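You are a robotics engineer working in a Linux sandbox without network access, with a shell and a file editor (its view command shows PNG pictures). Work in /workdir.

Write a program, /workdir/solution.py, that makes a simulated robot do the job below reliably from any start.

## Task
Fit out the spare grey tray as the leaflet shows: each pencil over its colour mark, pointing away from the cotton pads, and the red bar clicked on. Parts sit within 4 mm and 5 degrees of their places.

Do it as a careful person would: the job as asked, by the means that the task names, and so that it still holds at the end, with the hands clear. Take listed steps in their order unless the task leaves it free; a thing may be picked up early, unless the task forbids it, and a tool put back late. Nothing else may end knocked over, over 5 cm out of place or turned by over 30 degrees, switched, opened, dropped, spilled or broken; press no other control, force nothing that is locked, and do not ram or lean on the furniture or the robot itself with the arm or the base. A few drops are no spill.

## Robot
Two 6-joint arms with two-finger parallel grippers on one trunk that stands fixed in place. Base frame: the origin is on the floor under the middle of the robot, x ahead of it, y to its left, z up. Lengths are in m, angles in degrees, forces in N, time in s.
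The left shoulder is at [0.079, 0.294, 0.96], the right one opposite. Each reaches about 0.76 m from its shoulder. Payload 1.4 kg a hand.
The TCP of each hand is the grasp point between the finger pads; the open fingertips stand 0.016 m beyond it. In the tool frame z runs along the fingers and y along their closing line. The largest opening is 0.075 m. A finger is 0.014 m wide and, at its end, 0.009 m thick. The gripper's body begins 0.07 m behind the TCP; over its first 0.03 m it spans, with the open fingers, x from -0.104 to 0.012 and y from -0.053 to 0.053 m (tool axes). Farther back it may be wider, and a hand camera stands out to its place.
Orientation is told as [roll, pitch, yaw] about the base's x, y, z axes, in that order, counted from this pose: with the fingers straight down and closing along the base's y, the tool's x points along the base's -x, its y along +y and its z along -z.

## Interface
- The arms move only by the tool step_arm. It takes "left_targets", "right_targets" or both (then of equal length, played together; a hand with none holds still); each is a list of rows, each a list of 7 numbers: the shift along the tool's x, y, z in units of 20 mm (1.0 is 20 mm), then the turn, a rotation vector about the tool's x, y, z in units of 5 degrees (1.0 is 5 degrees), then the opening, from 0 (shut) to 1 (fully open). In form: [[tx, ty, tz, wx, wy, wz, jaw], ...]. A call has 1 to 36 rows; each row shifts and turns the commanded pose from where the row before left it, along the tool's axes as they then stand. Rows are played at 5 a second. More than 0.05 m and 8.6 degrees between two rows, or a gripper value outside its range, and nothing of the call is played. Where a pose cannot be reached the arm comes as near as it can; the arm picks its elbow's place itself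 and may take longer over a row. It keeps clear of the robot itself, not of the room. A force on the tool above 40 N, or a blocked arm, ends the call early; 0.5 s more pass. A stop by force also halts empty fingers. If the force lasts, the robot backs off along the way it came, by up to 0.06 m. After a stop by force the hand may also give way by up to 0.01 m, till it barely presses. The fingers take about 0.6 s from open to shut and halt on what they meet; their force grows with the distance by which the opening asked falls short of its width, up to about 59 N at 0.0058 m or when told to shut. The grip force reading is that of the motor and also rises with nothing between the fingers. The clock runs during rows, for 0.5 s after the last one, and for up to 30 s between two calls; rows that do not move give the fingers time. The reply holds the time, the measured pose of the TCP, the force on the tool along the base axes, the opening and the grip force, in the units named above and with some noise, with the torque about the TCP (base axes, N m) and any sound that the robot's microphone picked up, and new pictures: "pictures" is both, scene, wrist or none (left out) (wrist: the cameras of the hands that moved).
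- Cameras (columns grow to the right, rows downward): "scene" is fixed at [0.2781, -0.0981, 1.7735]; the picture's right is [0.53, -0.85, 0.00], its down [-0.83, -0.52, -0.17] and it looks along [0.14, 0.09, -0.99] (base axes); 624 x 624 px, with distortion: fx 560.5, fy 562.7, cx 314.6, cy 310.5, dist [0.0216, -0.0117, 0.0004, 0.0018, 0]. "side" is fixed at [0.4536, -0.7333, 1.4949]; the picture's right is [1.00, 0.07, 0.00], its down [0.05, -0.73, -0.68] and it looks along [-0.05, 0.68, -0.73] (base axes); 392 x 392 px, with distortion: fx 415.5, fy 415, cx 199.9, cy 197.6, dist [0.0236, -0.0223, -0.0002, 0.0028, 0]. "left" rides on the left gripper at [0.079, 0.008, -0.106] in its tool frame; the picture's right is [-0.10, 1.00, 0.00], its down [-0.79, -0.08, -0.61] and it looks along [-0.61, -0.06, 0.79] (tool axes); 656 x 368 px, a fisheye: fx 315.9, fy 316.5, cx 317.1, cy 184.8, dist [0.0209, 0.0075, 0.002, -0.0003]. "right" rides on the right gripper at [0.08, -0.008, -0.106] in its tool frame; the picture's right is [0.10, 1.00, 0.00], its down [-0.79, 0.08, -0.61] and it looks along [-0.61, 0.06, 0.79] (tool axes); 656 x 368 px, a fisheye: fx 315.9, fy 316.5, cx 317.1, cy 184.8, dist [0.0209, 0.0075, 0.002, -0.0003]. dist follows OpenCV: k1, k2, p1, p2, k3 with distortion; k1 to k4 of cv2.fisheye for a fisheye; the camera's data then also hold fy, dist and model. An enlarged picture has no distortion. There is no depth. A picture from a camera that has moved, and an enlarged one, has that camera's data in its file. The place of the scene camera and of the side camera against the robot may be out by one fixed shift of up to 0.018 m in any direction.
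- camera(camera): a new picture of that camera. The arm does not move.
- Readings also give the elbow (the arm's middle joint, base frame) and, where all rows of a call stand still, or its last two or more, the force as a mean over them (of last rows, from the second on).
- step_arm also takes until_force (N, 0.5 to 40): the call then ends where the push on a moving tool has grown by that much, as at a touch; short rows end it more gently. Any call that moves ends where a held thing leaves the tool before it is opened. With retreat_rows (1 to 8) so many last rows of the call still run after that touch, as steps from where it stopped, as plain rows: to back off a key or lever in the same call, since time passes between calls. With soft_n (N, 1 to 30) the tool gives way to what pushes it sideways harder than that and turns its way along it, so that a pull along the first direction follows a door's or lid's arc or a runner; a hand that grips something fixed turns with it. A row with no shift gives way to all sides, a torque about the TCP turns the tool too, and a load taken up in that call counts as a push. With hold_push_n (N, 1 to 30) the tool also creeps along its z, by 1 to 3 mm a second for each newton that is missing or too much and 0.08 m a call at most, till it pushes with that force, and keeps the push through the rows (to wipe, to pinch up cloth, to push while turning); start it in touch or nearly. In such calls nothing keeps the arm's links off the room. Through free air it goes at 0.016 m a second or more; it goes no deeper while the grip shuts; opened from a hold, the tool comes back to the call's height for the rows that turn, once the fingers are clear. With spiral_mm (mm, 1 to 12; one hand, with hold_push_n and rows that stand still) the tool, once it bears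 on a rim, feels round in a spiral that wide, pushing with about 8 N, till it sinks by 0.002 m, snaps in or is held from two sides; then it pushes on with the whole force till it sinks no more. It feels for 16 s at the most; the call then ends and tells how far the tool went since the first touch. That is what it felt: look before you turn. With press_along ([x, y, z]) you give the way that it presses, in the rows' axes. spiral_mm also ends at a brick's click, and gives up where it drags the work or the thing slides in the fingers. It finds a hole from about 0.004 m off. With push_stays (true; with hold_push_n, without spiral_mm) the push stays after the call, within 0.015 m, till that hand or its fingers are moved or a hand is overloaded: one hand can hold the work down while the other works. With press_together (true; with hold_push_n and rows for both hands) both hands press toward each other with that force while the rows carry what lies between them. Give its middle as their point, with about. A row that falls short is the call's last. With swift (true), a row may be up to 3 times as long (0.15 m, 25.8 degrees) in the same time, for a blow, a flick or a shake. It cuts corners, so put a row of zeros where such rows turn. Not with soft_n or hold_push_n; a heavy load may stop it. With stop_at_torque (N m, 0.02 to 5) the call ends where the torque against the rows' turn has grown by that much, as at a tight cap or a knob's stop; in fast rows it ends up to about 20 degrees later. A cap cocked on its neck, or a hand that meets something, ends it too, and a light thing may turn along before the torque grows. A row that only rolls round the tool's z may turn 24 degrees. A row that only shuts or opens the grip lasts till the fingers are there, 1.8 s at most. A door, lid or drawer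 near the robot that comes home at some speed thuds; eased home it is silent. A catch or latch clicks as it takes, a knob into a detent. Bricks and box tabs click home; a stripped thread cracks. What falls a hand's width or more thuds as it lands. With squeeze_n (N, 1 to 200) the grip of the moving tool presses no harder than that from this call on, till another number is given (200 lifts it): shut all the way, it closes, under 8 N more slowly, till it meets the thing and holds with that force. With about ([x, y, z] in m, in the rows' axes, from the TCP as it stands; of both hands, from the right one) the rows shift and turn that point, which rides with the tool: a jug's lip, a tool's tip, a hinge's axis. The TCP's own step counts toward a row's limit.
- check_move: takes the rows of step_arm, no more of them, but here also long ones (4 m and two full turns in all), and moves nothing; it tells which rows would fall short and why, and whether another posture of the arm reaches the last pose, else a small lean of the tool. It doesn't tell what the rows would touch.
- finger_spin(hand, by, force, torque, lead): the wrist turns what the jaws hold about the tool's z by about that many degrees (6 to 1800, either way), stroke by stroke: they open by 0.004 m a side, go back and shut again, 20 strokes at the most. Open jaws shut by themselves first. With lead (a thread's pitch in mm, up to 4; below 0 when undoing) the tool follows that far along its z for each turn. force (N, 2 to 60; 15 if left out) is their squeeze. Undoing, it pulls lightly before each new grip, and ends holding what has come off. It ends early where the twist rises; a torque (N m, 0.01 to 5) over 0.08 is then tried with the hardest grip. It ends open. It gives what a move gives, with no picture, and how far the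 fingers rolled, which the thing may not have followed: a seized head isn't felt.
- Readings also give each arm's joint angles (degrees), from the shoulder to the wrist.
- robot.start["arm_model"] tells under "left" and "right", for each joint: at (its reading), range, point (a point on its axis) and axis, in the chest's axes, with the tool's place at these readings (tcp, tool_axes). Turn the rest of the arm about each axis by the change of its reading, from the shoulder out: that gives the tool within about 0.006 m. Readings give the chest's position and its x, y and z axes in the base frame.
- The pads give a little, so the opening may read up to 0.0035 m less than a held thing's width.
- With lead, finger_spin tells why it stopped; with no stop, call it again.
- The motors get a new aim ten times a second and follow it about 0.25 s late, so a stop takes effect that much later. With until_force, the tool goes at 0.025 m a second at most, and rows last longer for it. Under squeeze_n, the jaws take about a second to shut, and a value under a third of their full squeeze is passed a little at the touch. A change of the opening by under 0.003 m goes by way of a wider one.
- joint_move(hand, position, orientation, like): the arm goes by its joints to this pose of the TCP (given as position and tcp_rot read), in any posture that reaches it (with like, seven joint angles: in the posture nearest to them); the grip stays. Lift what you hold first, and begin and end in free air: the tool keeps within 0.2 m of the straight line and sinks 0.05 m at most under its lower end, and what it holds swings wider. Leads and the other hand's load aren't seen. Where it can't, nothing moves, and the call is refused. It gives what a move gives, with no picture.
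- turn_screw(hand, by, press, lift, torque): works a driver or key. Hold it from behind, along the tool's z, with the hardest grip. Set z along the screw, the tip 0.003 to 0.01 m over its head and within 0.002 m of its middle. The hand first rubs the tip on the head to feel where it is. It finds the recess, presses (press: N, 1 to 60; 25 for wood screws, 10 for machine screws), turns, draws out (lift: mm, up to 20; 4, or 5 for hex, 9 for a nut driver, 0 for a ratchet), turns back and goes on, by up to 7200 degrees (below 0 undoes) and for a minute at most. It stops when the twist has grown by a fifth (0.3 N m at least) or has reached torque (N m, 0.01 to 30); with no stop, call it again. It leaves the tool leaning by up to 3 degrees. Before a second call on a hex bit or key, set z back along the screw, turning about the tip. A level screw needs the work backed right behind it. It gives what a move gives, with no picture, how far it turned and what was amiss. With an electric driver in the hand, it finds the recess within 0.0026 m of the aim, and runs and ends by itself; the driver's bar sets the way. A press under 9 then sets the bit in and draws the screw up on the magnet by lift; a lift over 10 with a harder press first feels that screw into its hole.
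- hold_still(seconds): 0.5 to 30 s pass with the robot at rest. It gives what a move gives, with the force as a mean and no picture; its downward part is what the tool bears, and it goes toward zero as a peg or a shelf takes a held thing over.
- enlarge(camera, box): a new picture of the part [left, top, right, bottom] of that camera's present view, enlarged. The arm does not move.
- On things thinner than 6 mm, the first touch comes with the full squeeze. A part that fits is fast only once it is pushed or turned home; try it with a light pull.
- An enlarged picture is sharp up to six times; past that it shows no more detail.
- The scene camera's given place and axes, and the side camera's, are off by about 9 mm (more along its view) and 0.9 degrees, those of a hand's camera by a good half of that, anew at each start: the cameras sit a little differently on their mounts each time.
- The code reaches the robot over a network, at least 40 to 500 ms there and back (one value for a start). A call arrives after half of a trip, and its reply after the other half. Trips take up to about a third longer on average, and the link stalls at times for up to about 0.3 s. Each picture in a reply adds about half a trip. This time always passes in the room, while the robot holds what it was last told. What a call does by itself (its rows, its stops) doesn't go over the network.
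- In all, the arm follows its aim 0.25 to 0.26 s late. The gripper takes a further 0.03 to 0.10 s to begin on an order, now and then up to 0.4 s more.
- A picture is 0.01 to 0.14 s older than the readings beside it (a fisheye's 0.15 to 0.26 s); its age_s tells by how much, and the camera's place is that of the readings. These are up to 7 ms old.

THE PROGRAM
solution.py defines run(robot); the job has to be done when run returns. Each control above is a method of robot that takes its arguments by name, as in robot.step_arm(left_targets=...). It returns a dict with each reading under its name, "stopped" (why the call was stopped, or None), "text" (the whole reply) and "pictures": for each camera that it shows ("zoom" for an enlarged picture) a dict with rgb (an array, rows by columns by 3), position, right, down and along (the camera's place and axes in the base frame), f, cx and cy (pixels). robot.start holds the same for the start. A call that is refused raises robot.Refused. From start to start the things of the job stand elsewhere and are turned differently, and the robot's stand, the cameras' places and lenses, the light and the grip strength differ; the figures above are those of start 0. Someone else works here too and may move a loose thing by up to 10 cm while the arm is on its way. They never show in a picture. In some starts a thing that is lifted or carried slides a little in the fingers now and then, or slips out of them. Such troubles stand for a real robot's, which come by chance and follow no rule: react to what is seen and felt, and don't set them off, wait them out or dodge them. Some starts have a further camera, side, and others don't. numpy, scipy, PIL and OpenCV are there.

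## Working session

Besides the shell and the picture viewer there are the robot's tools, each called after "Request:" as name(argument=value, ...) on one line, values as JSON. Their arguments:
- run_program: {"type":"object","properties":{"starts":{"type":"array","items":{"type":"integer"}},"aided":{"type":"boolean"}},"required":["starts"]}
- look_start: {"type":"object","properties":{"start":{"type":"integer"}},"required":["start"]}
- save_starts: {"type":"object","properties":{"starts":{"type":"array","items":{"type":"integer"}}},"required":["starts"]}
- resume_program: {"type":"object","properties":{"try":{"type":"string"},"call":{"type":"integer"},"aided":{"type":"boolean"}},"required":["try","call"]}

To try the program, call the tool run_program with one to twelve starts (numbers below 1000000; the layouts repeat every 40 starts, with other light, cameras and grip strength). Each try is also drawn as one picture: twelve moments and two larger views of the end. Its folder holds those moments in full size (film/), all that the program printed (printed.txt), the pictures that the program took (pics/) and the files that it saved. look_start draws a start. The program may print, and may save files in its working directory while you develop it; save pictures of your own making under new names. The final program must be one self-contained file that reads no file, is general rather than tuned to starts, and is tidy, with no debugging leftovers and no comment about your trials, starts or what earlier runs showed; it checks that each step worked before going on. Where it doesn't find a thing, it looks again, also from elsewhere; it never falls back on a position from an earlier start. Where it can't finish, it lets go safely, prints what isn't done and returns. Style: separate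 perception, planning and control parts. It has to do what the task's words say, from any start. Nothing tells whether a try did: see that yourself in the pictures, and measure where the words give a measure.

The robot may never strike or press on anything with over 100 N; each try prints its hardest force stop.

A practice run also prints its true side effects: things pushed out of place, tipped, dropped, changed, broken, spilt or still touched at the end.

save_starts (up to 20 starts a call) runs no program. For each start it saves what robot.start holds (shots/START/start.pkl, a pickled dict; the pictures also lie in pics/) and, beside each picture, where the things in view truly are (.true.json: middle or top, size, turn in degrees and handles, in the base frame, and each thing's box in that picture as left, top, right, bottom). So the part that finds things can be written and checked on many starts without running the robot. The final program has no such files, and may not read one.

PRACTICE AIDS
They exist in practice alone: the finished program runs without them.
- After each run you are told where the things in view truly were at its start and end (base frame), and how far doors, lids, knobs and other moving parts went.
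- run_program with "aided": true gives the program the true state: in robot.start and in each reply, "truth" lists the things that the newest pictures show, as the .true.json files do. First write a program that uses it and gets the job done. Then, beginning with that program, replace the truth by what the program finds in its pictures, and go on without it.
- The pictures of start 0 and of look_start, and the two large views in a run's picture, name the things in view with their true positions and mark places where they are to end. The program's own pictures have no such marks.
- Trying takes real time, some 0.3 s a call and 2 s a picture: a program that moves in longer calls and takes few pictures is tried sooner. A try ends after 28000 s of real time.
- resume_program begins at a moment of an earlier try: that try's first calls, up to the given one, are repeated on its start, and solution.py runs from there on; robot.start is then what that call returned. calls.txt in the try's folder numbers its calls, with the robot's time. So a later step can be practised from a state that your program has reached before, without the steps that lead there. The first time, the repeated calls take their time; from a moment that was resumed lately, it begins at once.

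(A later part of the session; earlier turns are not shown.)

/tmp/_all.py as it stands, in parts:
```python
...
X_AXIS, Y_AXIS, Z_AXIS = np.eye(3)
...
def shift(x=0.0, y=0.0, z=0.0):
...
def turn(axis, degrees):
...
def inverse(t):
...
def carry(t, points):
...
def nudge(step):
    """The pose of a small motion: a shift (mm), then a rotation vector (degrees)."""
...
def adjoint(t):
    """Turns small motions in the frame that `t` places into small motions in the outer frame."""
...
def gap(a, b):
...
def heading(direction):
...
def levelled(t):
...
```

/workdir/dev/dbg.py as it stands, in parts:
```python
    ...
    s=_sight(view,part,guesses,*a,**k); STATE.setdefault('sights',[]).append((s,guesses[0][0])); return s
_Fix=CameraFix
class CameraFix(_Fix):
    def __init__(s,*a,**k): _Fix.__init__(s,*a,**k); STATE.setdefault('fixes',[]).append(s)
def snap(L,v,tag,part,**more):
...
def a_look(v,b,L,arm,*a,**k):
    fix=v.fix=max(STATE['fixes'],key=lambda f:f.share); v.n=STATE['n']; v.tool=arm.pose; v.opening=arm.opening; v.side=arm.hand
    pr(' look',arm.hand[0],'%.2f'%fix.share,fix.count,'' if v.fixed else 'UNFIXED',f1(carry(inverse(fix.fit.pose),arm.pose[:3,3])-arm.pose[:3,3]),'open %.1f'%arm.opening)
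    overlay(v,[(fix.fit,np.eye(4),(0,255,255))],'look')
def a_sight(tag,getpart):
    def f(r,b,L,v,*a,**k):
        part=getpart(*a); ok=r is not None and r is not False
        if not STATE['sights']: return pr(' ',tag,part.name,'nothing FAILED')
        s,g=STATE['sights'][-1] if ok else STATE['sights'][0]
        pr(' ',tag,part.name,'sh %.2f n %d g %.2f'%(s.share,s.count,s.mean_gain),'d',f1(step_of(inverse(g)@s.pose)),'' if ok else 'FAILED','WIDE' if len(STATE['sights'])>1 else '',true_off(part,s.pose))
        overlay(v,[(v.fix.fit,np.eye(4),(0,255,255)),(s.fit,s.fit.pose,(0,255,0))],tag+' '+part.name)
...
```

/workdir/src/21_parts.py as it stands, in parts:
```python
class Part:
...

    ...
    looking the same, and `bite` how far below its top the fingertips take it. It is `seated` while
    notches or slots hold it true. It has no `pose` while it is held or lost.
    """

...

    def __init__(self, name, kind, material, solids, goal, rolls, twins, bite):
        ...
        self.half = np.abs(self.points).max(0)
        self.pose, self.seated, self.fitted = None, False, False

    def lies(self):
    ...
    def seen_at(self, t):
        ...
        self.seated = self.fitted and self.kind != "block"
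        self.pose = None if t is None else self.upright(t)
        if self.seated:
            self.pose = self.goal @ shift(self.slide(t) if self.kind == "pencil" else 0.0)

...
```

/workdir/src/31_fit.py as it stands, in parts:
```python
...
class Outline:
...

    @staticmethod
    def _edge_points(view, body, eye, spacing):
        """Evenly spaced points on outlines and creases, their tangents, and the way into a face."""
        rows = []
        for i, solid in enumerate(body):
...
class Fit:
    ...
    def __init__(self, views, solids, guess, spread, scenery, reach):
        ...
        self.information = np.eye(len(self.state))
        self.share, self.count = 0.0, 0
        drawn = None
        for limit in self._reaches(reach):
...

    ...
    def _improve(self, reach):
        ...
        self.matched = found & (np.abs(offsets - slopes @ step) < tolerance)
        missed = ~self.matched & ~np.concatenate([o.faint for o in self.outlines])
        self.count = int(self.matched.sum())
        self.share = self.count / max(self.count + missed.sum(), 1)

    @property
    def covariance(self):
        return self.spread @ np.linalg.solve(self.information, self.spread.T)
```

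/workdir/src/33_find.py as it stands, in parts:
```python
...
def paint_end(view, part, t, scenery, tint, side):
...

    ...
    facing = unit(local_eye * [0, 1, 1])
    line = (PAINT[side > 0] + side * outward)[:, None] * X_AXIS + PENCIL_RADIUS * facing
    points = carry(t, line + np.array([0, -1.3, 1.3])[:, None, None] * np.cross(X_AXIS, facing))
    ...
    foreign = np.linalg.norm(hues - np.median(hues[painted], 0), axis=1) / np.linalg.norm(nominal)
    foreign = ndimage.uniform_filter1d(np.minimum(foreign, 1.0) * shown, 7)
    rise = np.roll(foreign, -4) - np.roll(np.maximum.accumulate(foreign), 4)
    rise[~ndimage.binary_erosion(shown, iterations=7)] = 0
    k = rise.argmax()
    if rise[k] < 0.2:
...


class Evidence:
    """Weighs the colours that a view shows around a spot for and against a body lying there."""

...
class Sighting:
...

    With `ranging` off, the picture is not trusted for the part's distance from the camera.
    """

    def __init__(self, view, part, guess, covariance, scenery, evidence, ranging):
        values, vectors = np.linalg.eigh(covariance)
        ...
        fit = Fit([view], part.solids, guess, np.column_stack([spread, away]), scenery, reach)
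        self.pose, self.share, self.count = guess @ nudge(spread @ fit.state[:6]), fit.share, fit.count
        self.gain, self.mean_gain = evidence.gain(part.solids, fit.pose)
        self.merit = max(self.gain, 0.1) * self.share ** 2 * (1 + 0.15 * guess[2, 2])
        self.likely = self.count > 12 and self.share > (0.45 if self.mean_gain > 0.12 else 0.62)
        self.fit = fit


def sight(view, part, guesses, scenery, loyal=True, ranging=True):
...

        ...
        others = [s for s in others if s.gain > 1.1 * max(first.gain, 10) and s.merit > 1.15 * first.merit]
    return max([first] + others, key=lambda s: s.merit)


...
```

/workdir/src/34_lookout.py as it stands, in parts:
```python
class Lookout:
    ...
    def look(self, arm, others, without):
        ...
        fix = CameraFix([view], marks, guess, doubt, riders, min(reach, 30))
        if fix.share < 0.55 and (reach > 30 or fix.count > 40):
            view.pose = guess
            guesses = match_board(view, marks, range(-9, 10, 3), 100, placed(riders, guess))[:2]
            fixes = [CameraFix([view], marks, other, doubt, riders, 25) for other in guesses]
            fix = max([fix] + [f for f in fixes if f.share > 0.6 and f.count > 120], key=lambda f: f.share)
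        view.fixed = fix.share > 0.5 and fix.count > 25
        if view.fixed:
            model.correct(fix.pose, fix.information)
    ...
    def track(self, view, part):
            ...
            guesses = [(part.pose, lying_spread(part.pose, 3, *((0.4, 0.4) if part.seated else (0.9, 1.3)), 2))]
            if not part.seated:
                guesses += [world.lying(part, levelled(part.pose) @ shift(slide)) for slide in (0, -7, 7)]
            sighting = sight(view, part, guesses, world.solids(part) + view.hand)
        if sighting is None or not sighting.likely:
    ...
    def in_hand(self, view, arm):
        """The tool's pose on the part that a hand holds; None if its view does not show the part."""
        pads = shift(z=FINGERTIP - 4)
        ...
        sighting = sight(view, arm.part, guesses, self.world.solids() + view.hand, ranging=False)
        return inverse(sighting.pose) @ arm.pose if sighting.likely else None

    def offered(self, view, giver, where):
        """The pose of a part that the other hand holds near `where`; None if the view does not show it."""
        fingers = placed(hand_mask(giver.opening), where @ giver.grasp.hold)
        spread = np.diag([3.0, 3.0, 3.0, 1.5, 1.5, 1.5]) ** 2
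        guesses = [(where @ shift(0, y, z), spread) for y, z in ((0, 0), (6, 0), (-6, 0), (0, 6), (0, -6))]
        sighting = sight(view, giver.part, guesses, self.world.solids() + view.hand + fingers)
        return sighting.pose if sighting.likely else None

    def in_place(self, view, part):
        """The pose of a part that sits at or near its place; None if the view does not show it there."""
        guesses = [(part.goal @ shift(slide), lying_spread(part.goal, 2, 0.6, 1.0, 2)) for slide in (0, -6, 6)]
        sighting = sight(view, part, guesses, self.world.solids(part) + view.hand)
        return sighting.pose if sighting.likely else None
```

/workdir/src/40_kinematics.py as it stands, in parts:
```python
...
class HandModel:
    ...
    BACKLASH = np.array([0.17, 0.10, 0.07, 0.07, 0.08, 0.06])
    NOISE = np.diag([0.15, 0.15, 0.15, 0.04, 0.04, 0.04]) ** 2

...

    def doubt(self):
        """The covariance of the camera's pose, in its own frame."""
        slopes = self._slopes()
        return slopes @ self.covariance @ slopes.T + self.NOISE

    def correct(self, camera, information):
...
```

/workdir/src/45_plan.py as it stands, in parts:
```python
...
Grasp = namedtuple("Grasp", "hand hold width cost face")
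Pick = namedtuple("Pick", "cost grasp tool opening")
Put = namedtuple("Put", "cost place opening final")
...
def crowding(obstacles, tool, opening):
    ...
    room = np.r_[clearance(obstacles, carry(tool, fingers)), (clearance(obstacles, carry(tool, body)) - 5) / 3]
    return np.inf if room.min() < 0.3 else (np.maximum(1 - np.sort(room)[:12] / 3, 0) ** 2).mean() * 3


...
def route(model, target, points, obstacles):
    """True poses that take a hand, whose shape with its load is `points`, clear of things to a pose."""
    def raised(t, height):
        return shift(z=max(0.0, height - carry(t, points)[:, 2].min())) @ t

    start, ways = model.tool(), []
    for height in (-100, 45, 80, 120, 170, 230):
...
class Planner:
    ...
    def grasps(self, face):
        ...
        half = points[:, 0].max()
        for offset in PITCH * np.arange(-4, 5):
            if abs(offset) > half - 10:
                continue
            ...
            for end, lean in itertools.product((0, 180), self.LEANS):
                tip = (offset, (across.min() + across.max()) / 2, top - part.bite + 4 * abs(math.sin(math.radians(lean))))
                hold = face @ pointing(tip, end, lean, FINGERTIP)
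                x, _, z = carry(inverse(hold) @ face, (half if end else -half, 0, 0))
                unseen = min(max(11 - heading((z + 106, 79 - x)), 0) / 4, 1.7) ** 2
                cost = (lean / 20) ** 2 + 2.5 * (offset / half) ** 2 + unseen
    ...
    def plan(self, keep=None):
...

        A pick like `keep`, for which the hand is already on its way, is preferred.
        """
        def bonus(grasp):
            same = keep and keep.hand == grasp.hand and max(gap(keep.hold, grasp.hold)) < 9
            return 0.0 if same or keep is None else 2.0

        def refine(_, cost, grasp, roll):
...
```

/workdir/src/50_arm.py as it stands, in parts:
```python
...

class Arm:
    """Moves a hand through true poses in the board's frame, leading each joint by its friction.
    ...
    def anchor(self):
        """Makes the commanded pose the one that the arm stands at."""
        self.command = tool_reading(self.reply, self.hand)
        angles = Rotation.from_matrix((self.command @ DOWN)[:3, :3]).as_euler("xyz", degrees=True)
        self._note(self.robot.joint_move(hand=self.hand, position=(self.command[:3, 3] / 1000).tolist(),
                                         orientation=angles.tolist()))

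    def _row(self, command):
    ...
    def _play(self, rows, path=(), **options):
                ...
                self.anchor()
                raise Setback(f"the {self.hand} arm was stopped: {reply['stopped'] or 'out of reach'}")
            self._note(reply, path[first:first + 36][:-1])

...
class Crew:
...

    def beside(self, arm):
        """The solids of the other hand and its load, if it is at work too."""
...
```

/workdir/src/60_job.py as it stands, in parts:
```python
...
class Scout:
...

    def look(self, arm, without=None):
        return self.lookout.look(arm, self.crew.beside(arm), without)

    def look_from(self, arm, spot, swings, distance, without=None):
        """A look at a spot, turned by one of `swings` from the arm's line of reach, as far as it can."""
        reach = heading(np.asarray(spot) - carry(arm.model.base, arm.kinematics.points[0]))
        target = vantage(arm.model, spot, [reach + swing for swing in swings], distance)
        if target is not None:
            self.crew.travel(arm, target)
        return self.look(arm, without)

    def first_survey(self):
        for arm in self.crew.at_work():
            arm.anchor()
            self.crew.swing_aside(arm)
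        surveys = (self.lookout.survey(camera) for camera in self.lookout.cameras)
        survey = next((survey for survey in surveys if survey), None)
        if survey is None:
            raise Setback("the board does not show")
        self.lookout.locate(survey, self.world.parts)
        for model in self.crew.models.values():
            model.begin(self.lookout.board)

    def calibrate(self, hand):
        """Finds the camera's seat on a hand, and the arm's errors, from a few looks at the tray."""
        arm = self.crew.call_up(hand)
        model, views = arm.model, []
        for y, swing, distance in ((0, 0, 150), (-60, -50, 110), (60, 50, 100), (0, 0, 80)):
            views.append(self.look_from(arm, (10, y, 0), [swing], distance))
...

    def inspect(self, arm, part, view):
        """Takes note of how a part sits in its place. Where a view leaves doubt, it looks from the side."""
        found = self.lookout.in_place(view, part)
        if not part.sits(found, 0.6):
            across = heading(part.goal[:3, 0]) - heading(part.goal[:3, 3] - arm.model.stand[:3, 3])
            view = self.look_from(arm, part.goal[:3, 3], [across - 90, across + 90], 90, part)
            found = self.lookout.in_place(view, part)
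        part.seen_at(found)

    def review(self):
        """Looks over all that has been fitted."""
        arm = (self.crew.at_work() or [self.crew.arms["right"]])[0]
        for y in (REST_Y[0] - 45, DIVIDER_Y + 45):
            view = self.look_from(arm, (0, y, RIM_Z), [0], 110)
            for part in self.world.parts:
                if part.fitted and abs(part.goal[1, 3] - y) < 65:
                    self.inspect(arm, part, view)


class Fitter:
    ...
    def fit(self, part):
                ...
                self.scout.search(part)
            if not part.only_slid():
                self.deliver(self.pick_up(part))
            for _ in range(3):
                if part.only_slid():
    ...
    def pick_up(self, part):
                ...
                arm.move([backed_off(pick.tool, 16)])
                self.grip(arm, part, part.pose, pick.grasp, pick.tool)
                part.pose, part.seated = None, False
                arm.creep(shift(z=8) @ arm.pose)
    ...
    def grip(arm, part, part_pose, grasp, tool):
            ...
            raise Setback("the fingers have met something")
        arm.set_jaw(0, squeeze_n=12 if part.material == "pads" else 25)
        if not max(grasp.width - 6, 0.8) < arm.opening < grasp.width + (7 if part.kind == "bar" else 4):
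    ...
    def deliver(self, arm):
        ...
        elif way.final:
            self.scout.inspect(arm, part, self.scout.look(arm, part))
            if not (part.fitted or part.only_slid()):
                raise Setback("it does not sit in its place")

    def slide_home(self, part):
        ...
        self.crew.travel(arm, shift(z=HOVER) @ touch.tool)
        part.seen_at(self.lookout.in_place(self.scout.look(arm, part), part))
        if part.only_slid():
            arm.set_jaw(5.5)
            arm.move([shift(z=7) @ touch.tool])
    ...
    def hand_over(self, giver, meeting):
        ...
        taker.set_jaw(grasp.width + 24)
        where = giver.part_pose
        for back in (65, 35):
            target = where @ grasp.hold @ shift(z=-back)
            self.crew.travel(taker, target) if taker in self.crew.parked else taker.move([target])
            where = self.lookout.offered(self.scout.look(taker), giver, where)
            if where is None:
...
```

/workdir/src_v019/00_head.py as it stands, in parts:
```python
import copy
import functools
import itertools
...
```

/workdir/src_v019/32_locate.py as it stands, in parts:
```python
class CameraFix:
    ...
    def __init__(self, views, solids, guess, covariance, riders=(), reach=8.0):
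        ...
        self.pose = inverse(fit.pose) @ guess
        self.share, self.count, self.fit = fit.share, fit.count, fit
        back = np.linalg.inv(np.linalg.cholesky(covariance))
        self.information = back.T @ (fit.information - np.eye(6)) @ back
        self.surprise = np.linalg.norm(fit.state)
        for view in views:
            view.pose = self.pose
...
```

View /workdir/v/a.png

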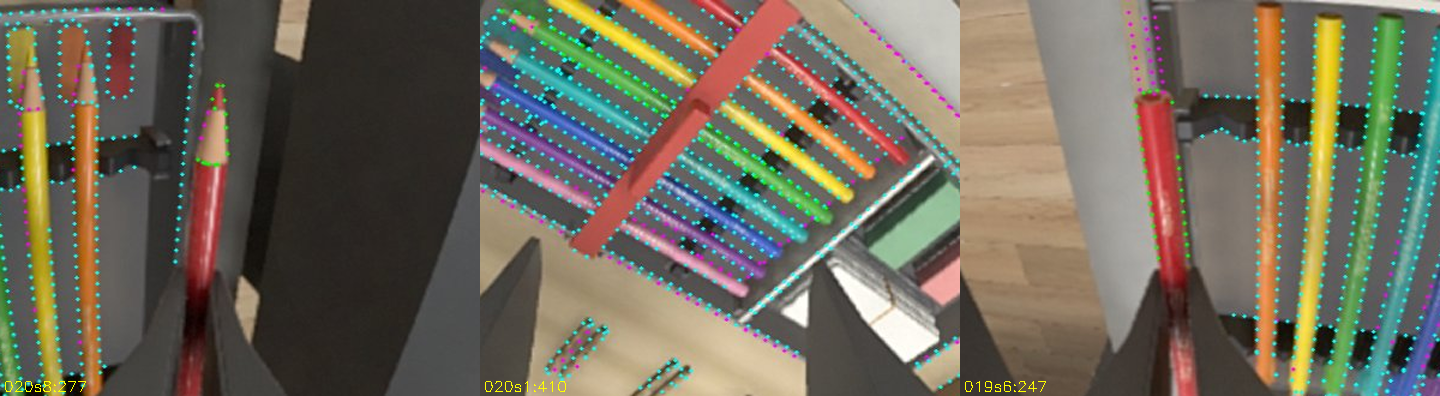

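```bash
cd /workdir && rm -rf src_v020 && cp -r src src_v020 && python - <<'EOF'
def sub(p,*pairs):
    p='src/'+p; s=open(p).read()
    for a,b in zip(pairs[::2],pairs[1::2]):
        assert s.count(a)==1,(p,a,s.count(a))
        s=s.replace(a,b)
    open(p,'w').write(s)
sub('31_fit.py',"        self.share, self.count = 0.0, 0\n","        self.share, self.count, self.missed = 0.0, 0, 0\n",
"""        missed = ~self.matched & ~np.concatenate([o.faint for o in self.outlines])
        self.count = int(self.matched.sum())
        self.share = self.count / max(self.count + missed.sum(), 1)

    @property
    def covariance(self):
        return self.spread @ np.linalg.solve(self.information, self.spread.T)
""","""        self.count = self.matched.sum()
        self.missed = (~self.matched & ~np.concatenate([o.faint for o in self.outlines])).sum()
        self.share = self.count / max(self.count + self.missed, 1)
""")
sub('32_locate.py',"        self.share, self.count, self.fit = fit.share, fit.count, fit\n","        self.share, self.count, self.missed = fit.share, fit.count, fit.missed\n",
"        self.surprise = np.linalg.norm(fit.state)\n","")
sub('33_find.py',
"    line = (PAINT[side > 0] + side * outward)","    line = ((PAINT[1] if side > 0 else PAINT[0] - 0.8) + side * outward)",
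"""    foreign = ndimage.uniform_filter1d(np.minimum(foreign, 1.0) * shown, 7)
    rise = np.roll(foreign, -4) - np.roll(np.maximum.accumulate(foreign), 4)
    rise[~ndimage.binary_erosion(shown, iterations=7)] = 0
""","""    foreign = ndimage.uniform_filter1d(np.minimum(foreign, 0.7) * shown, 7)
    rise = np.roll(foreign, -4) - np.roll(ndimage.maximum_filter1d(foreign, 51, origin=25), 4)
    rise[~ndimage.binary_erosion(shown, iterations=7)] = 0
""",
'''class Evidence:''','''def along_paint(view, part, t, scenery, tint):
    """The motion along a pencil, and end for end, that brings a pose to where its paint shows; None if unseen."""
    ends = {side: paint_end(view, part, t, scenery, tint, side) for side in (-1, 1)}
    rows = [(side, *end) for side, end in ends.items() if end]
    if not rows:
        return None
    sides, slides, variances, wood = np.transpose(rows)
    slide = np.average(slides, weights=1 / variances) if np.ptp(slides) < 8 else slides[variances.argmin()]
    return shift(slide + sum(PAINT)) @ turn(Z_AXIS, 180) if sides @ wood < -0.45 else shift(slide)


class Evidence:''',
'''    With `ranging` off, the picture is not trusted for the part's distance from the camera.
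    """
''','''    With `ranging` off, the picture is not trusted for the part's distance from the camera.
    A sighting is `clear`, `likely`, `ruled_out`, or none of these where the picture shows too little.
    """
''',
"""        self.pose, self.share, self.count = guess @ nudge(spread @ fit.state[:6]), fit.share, fit.count
""","""        self.pose, self.share, self.covariance = guess @ nudge(spread @ fit.state[:6]), fit.share, covariance
""",
"""        self.likely = self.count > 12 and self.share > (0.45 if self.mean_gain > 0.12 else 0.62)
        self.fit = fit
""","""        self.clear = fit.count > 25 and self.share > 0.75
        self.likely = fit.count > (2 if self.mean_gain > 0.4 else 12) and self.share > (0.45 if self.mean_gain > 0.12 else 0.62)
        self.ruled_out = not self.likely and (self.mean_gain < -0.15 or fit.missed > 6 and self.share < 0.4)
""",
"""    return max([first] + others, key=lambda s: s.merit)
""","""    best = max([first] + others, key=lambda s: s.merit)
    if part.kind == "pencil":
        motion = along_paint(view, part, best.pose, scenery, evidence.tint)
        best.clear = False
        if motion is not None:
            pinned = np.diag([0.05, 1, 1, 1, 1, 1]) @ adjoint(pose(motion[:3, :3]))
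            best = Sighting(view, part, best.pose @ motion, pinned @ best.covariance @ pinned.T, scenery, evidence, ranging)
    return best
""")
sub('34_lookout.py',
"""        if fix.share < 0.55 and (reach > 30 or fix.count > 40):
            view.pose = guess
            guesses = match_board(view, marks, range(-9, 10, 3), 100, placed(riders, guess))[:2]
            fixes = [CameraFix([view], marks, other, doubt, riders, 25) for other in guesses]
            fix = max([fix] + [f for f in fixes if f.share > 0.6 and f.count > 120], key=lambda f: f.share)
        view.fixed = fix.share > 0.5 and fix.count > 25
""","""        if fix.share < 0.72 and (reach > 30 or fix.missed > 60):
            view.pose = guess
            guesses = match_board(view, marks, range(-12, 13, 3), 110, placed(riders, guess))[:2]
            guesses += [shift(x, y) @ guess for x, y in ((0, 30), (0, -30), (20, 0), (-20, 0))]
            fixes = [CameraFix([view], marks, other, model.doubt(loose=True), riders, 25) for other in guesses]
            better = [f for f in fixes if f.share > max(fix.share + 0.12, 0.68) and f.count > 120]
            if better:
                fix = max(better, key=lambda f: f.share)
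                model.loosen()
        view.fixed = fix.share > (0.68 if reach > 30 else 0.56) and fix.count > 25
        view.at_odds = not view.fixed and fix.missed > 100
""",
"""            if not part.seated:
                guesses += [world.lying(part, levelled(part.pose) @ shift(slide)) for slide in (0, -7, 7)]
""","""            if not part.seated:
                guesses += [world.lying(part, levelled(part.pose) @ shift(slide)) for slide in (0, -7, 7)]
""",
'''        """The tool's pose on the part that a hand holds; None if its view does not show the part."""''',
'''        """The tool's pose on the part that a hand holds, as its view shows it; None if the part is not there."""''',
"""        return inverse(sighting.pose) @ arm.pose if sighting.likely else None
""","""        if sighting.likely:
            return inverse(sighting.pose) @ arm.pose
        return None if sighting.ruled_out else arm.grasp.hold
""",
'''`where`; None if the view does not show it."""''','''`where`; None if it is not there."""''',
"""        guesses = [(where @ shift(0, y, z), spread) for y, z in ((0, 0), (6, 0), (-6, 0), (0, 6), (0, -6))]
        sighting = sight(view, giver.part, guesses, self.world.solids() + view.hand + fingers)
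        return sighting.pose if sighting.likely else None
""","""        guesses = [(where @ shift(0, y), spread) for y in (0, 6, -6)]
        sighting = sight(view, giver.part, guesses, self.world.solids() + view.hand + fingers, ranging=False)
        if sighting.likely:
            return sighting.pose
        return None if sighting.ruled_out else where
""",
'''        """The pose of a part that sits at or near its place; None if the view does not show it there."""
        guesses = [(part.goal @ shift(slide), lying_spread(part.goal, 2, 0.6, 1.0, 2)) for slide in (0, -6, 6)]
        sighting = sight(view, part, guesses, self.world.solids(part) + view.hand)
        return sighting.pose if sighting.likely else None
''','''        """The sighting of a part that should sit in its place, but may have caught on something."""
        guesses = [(part.goal, lying_spread(part.goal, 2, 0.6, 1.0, 2))]
        if part.kind in ("wall", "block"):
            guesses += [self.world.lying(part, part.goal @ shift(x, y)) for x, y in ((-6, 0), (6, 0), (0, -4), (0, 4))]
        return sight(view, part, guesses, self.world.solids(part) + view.hand)
''')
sub('40_kinematics.py',
"    NOISE = np.diag(","    SLIP = np.diag(np.r_[25, 25, 3, 0.2, 0.2, 3, np.zeros(30)]) ** 2\n    NOISE = np.diag(",
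'''    def doubt(self):
        """The covariance of the camera's pose, in its own frame."""
        slopes = self._slopes()
        return slopes @ self.covariance @ slopes.T + self.NOISE
''','''    def doubt(self, loose=False):
        """The covariance of the camera's pose, in its own frame; when `loose`, the board may have moved."""
        slopes = self._slopes()
        return slopes @ (self.covariance + loose * self.SLIP) @ slopes.T + self.NOISE

    def loosen(self):
        """Takes note that the board is not where it was believed to be."""
        self.covariance = self.covariance + self.SLIP
''')
sub('21_parts.py',
"notches or slots hold it true. It has no `pose` while it is held or lost.\n","notches or slots hold it true. It has no `pose` while it is held or lost. `tried` lists its picks.\n",
"        self.pose, self.seated, self.fitted = None, False, False\n","        self.pose, self.seated, self.fitted, self.tried = None, False, False, []\n",
"        self.pose = None if t is None else self.upright(t)\n","        self.pose = self.pose if t is None else self.upright(t)\n")
sub('45_plan.py',
'''Pick = namedtuple("Pick", "cost grasp tool opening")''','''Pick = namedtuple("Pick", "cost grasp tool opening")''',
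"""    return np.inf if room.min() < 0.3 else (np.maximum(1 - np.sort(room)[:12] / 3, 0) ** 2).mean() * 3
""","""    if room.min() < 0.3:
        return np.inf
    return 3 * (np.maximum(1 - np.sort(room)[:12] / 3, 0) ** 2).mean() + max(1 - room.min() / 6, 0) ** 2
""",
"""    def raised(t, height):
        return shift(z=max(0.0, height - carry(t, points)[:, 2].min())) @ t
""","""    def raised(t, height):
        t = shift(z=max(0.0, height - carry(t, points)[:, 2].min())) @ t
        return shift(*max(0.0, min(height, 30) - margins(model, t)[1]) * model.base[:3, 0]) @ t
""",
"        for offset in PITCH * np.arange(-4, 5):\n","        for offset in (13.25 if part.kind == \"pencil\" else PITCH) * np.arange(-4, 5):\n",
"""                tip = (offset, (across.min() + across.max()) / 2, top - part.bite + 4 * abs(math.sin(math.radians(lean))))
""","""                corner = np.clip(lean / 5, -4.3, 4.3) * (-1 if end else 1) * (np.ptp(slab[:, 2]) < part.bite - 1)
                tip = (offset + corner, (across.min() + across.max()) / 2,
                       top - part.bite + 4 * abs(math.sin(math.radians(lean))))
""",
"max(11 - heading","max(10 - heading",
"""        A pick like `keep`, for which the hand is already on its way, is preferred.
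        \"\"\"
        def bonus(grasp):
            same = keep and keep.hand == grasp.hand and max(gap(keep.hold, grasp.hold)) < 9
            return 0.0 if same or keep is None else 2.0
""","""        A pick like `keep`, for which the hand is already on its way, is preferred; one tried before is not.
        \"\"\"
        def bonus(grasp):
            alike = [other and other.hand == grasp.hand and max(gap(other.hold, grasp.hold)) < 9
                     for other in [keep] + self.part.tried]
            return 2.0 * (keep is not None and not alike[0]) + 1.5 * sum(alike[1:])
""")
sub('50_arm.py',
'''class Arm:''','''class OutOfReach(Setback):
    """An arm has come as near to a pose as it can."""


class Arm:''',
'''        """Makes the commanded pose the one that the arm stands at."""
        self.command = tool_reading(self.reply, self.hand)
        angles = Rotation.from_matrix((self.command @ DOWN)[:3, :3]).as_euler("xyz", degrees=True)
        self._note(self.robot.joint_move(hand=self.hand, position=(self.command[:3, 3] / 1000).tolist(),
                                         orientation=angles.tolist()))
''','''        """Makes the commanded pose the one that the arm stands at, a little off the robot's body if need be."""
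        for _ in range(4):
            self.command = tool_reading(self.reply, self.hand)
            angles = Rotation.from_matrix((self.command @ DOWN)[:3, :3]).as_euler("xyz", degrees=True)
            try:
                self._note(self.robot.joint_move(hand=self.hand, position=(self.command[:3, 3] / 1000).tolist(),
                                                 orientation=angles.tolist()))
                if not self.reply["stopped"]:
                    return
            except self.robot.Refused:
                rows = [self._row(shift(6, 0, 3) @ self.command) for _ in range(3)]
                self._note(self.robot.step_arm(**{self.hand + "_targets": rows}))
''',
"""                raise Setback(f"the {self.hand} arm was stopped: {reply['stopped'] or 'out of reach'}")
""","""                raise Setback(reply["stopped"]) if reply["stopped"] else OutOfReach(f"the {self.hand} arm falls short")
""")
sub('00_head.py',"import copy\n","import contextlib\nimport copy\n")
sub('60_job.py',
'''    def look(self, arm, without=None):
        return self.lookout.look(arm, self.crew.beside(arm), without)

    def look_from(self, arm, spot, swings, distance, without=None):
        """A look at a spot, turned by one of `swings` from the arm's line of reach, as far as it can."""
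        reach = heading(np.asarray(spot) - carry(arm.model.base, arm.kinematics.points[0]))
        target = vantage(arm.model, spot, [reach + swing for swing in swings], distance)
        if target is not None:
            self.crew.travel(arm, target)
        return self.look(arm, without)
''','''    def look(self, arm, without=None):
        """A look from where a hand is. If that is at odds with the board, it finds its bearings from higher up."""
        view = self.lookout.look(arm, self.crew.beside(arm), without)
        if not view.at_odds:
            return view
        if len(self.crew.at_work()) == 1:
            arm.model.loosen()
            for swing in (40, -40, 0):
                self.aim(arm, (40, 0, 0), [swing], 190)
                if self.lookout.look(arm, [], without).fixed:
                    break
        raise Setback("the board does not show where it should")

    def aim(self, arm, spot, swings, distance):
        """Points a hand at a spot, turned by one of `swings` from the arm's line of reach, as far as it can."""
        reach = heading(np.asarray(spot) - carry(arm.model.base, arm.kinematics.points[0]))
        target = vantage(arm.model, spot, [reach + swing for swing in swings], distance)
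        if target is not None:
            with contextlib.suppress(OutOfReach):
                self.crew.travel(arm, target)

    def look_from(self, arm, spot, swings, distance, without=None):
        self.aim(arm, spot, swings, distance)
        return self.look(arm, without)
''',
"((0, 0, 150), (-60, -50, 110), (60, 50, 100), (0, 0, 80))","((60, 45, 160), (-60, -50, 110), (0, 0, 130), (60, 50, 100), (0, 0, 80))",
'''    def inspect(self, arm, part, view):
        """Takes note of how a part sits in its place. Where a view leaves doubt, it looks from the side."""
        found = self.lookout.in_place(view, part)
        if not part.sits(found, 0.6):
            across = heading(part.goal[:3, 0]) - heading(part.goal[:3, 3] - arm.model.stand[:3, 3])
            view = self.look_from(arm, part.goal[:3, 3], [across - 90, across + 90], 90, part)
            found = self.lookout.in_place(view, part)
        part.seen_at(found)

    def review(self):
        """Looks over all that has been fitted."""
        arm = (self.crew.at_work() or [self.crew.arms["right"]])[0]
        for y in (REST_Y[0] - 45, DIVIDER_Y + 45):
            view = self.look_from(arm, (0, y, RIM_Z), [0], 110)
            for part in self.world.parts:
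                if part.fitted and abs(part.goal[1, 3] - y) < 65:
                    self.inspect(arm, part, view)
''','''    def inspect(self, part, view=None):
        """Takes note of how a part sits in its place. Unless a view leaves no doubt, it looks from the side."""
        arm = self.crew.nearest()
        across = heading(part.goal[:3, 0]) - heading(part.goal[:3, 3] - arm.model.stand[:3, 3])
        sighting = view and self.lookout.in_place(view, part)
        if not (sighting and sighting.clear and part.sits(sighting.pose, 0.6)):
            for swing, distance in ((90, 90), (45, 120)):
                view = self.look_from(arm, part.goal[:3, 3], [across - swing, across + swing], distance, part)
                sighting = self.lookout.in_place(view, part)
                if sighting.likely:
                    break
        part.seen_at(sighting.pose if sighting.likely else None)

    def review(self):
        """Looks over all that has been laid loose into the tray."""
        for kind, y in (("pencil", PENCIL_Y), ("block", DIVIDER_Y + 45)):
            view = self.look_from(self.crew.nearest(), (0, y, RIM_Z), [0], 110)
            for part in self.world.parts:
                if part.fitted and part.kind == kind:
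                    self.inspect(part, view)
''',
'''            if not part.only_slid():
                self.deliver(self.pick_up(part))
''','''            if part.sits(part.pose):
                self.scout.inspect(part)
            if not (part.fitted or part.only_slid()):
                self.deliver(self.pick_up(part))
''',
"""                self.grip(arm, part, part.pose, pick.grasp, pick.tool)
""","""                part.tried.append(pick.grasp)
                self.grip(arm, part, part.pose, pick.grasp, pick.tool)
""",
'''    @staticmethod
    def grip(arm, part, part_pose, grasp, tool):
        """Moves open fingers round a part and shuts them on it."""
''','''    def grip(self, arm, part, part_pose, grasp, tool):
        """Moves open fingers round a part, down onto the ground if it is that low, and shuts them on it."""
''',
"""        arm.set_jaw(0, squeeze_n""","""        grounds = [solid for solid in self.world.solids(part) if solid.material in GROUNDS]
        if clearance(grounds, carry(tool, hand_points(math.ceil(grasp.width))[0])).min() < 2:
            arm.creep(shift(z=-4) @ tool)
        arm.set_jaw(0, squeeze_n""",
"""            self.scout.inspect(arm, part, self.scout.look(arm, part))
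            if not (part""","""            self.scout.inspect(part, None if part.kind == "wall" else self.scout.look(arm, part))
            if not (part""",
"""        part.seen_at(self.lookout.in_place(self.scout.look(arm, part), part))
        if part.only_slid():
""","""        sighting = self.lookout.in_place(self.scout.look(arm, part), part)
        if sighting.clear:
            part.seen_at(sighting.pose)
        if part.only_slid():
""",
"""            self.scout.inspect(arm, part, self.scout.look(arm, part))

    def hand_over""","""            self.scout.inspect(part, self.scout.look(arm, part))

    def hand_over""",
"""        where = giver.part_pose
        for back in (65, 35):
            target = where @ grasp.hold @ shift(z=-back)
            self.crew.travel(taker, target) if taker in self.crew.parked else taker.move([target])
""","""        where = giver.part_pose
        self.crew.travel(taker, where @ grasp.hold @ shift(z=-75))
        for back in (65, 35):
            taker.move([where @ grasp.hold @ shift(z=-back)])
""")
sub('50_arm.py','''    def beside(self, arm):''','''    def nearest(self):
        """The arm that is at work, or else the one whose shoulder is nearer to the tray."""
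        return min(self.at_work() or self.arms.values(), key=lambda arm: np.linalg.norm(arm.model.stand[:2, 3]))

    def beside(self, arm):''')
# debug hooks
p='dev/dbg.py'; s=open(p).read()
s=s.replace("_Fix=CameraFix\nclass CameraFix(_Fix):\n    def __init__(s,*a,**k): _Fix.__init__(s,*a,**k); STATE.setdefault('fixes',[]).append(s)",
"_Fit=Fit\nclass Fit(_Fit):\n    def __init__(s,*a,**k): _Fit.__init__(s,*a,**k); STATE['fit']=s\n_Sighting=Sighting\nclass Sighting(_Sighting):\n    def __init__(s,*a,**k): _Sighting.__init__(s,*a,**k); s.fit=STATE['fit']; s.count=s.fit.count\n_Fix=CameraFix\nclass CameraFix(_Fix):\n    def __init__(s,*a,**k): _Fix.__init__(s,*a,**k); s.fit=STATE['fit']; STATE.setdefault('fixes',[]).append(s)")
s=s.replace("ok=r is not None and r is not False","ok=r is not None and r is not False and getattr(r,'likely',True)")
s=s.replace("'' if ok else 'FAILED',","('' if s.likely else 'UNSURE') if ok else 'FAILED',")
s=s.replace("'' if v.fixed else 'UNFIXED',f1(carry(inverse(fix.fit.pose),arm.pose[:3,3])-arm.pose[:3,3])","('' if v.fixed else 'UNFIXED')+(' MULTI' if len(STATE['fixes'])>1 else ''),f1((arm.pose-b)[:3,3])")
open(p,'w').write(s)
EOF
python dev/build.py dbg; cat dev/lib.py | head -8; (python dev/r12.py /tmp/e1.pkl 020s1 020s3 020s5 019s0 019s6 & python dev/r12.py /tmp/e2.pkl 020s7 020s8 020s9; wait); python dev/r13.py
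```

```text
2492 lines
import glob,pickle,json,os,sys
from PIL import Image
_src=''.join(open(f).read()+'\n\n' for f in sorted(glob.glob('/workdir/src/*.py')))
open('/tmp/_all.py','w').write(_src)
exec(compile(_src,'/tmp/_all.py','exec'))
np.set_printoptions(precision=2,suppress=True,linewidth=170)
def save(name,im): Image.fromarray(np.ascontiguousarray(im)).save('/workdir/v/'+name+'.png')
def start(s):
track -1 69 64 err [-2.21 -1.1  -0.24  0.26  0.8   1.43 19.1 ] sd [0.7  0.73 0.89] wood [-0.53 -0.52 -0.34 -0.01  0.77]
     [('020s7', 212, 'pink', 19.1)]
track 1 69 46 err [-2.96 -1.66 -0.83 -0.27  0.54  1.47  1.62] sd [0.81 2.03 2.63] wood [-0.12  0.1   0.53  0.81  0.85]
     []
in_hand -1 64 58 err [-2.84 -1.92 -0.63  0.27  1.23  2.17 17.68] sd [0.64 0.67 0.96] wood [-0.95 -0.88 -0.67  0.    0.99]
     [('019s6', 191, 'green', -2.4), ('019s6', 247, 'red', -2.8), ('020s7', 220, 'pink', 17.7), ('020s9', 319, 'red', 3.1)]
in_hand 1 64 6 err [-2.26 -2.09 -1.54 -0.85 -0.31  0.87  1.26] sd [0.81 0.83 1.58] wood [0.36 0.44 0.9  0.96 0.96]
     []
in_place -1 156 131 err [-2.45 -1.57 -0.76 -0.08  1.06  2.19 17.67] sd [0.72 1.39 1.68] wood [-0.89 -0.84 -0.44  0.    0.99]
     [('020s7', 227, 'pink', 17.7), ('020s9', 212, 'blue', 2.5)]
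in_place 1 156 129 err [-4.14 -2.26 -1.15 -0.31  0.3   1.04  1.28] sd [0.81 1.66 2.3 ] wood [0.17 0.73 0.92 0.99 1.  ]
     [('019s6', 318, 'green', -3.5)]
```

```bash
cd /workdir && wc -l src/*.py dev/dbg.py dev/err.py && cat dev/sum.sh && cat dev/err.py && cat dev/build.py
```

```text
    13 src/00_head.py
   176 src/10_geometry.py
   167 src/20_model.py
   132 src/21_parts.py
    70 src/30_view.py
   164 src/31_fit.py
    76 src/32_locate.py
   271 src/33_find.py
   115 src/34_lookout.py
   218 src/40_kinematics.py
   350 src/45_plan.py
   211 src/50_arm.py
   396 src/60_job.py
   107 dev/dbg.py
    11 dev/err.py
  2477 total
#!/bin/bash
# sum.sh run : short report per start
for d in runs/$1_start*; do echo "## $d $(grep -c . $d/out.txt) $(tail -1 $d/out.txt)"; grep -E "PRINT|CRASH|STOPPED|HANDOVER|SLIDE|ERR|EXTRA|Error" $d/out.txt | cut -c1-${2:-130} | head -${3:-14}; done
# deliberate placing errors, to exercise the corrections
_lower=Fitter.lower; DONE=set()
def lower(arm,place):
    p=arm.part; k=int(abs(STATE['origin'][0]*7+STATE['origin'][1])) if STATE['origin'] is not None else 0
    if p.name not in DONE and gap(place,p.goal)[0]<20:
        DONE.add(p.name); d=None
        if p.material in ('blue','red'): d=(0,4.5 if (k+len(p.name))%2 else -4.0)
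        if p.kind=='bar': d=[(3.5,0),(0,2.5),(-2,0),(0,-1.5),(2,1),(0,3.5)][k%6]
        if d: pr('  ERR',d); place=shift(*d)@place
    _lower(arm,place)
Fitter.lower=staticmethod(lower)
import glob,sys
parts=[open(f).read().rstrip('\n') for f in sorted(glob.glob('/workdir/src/*.py'))]
parts+=[open('/workdir/dev/'+n+'.py').read().rstrip('\n') for n in sys.argv[1:]]
s='\n\n\n'.join(parts)+'\n'
compile(s,'solution.py','exec')
open('/workdir/solution.py','w').write(s); print(len(s.splitlines()),'lines')
```

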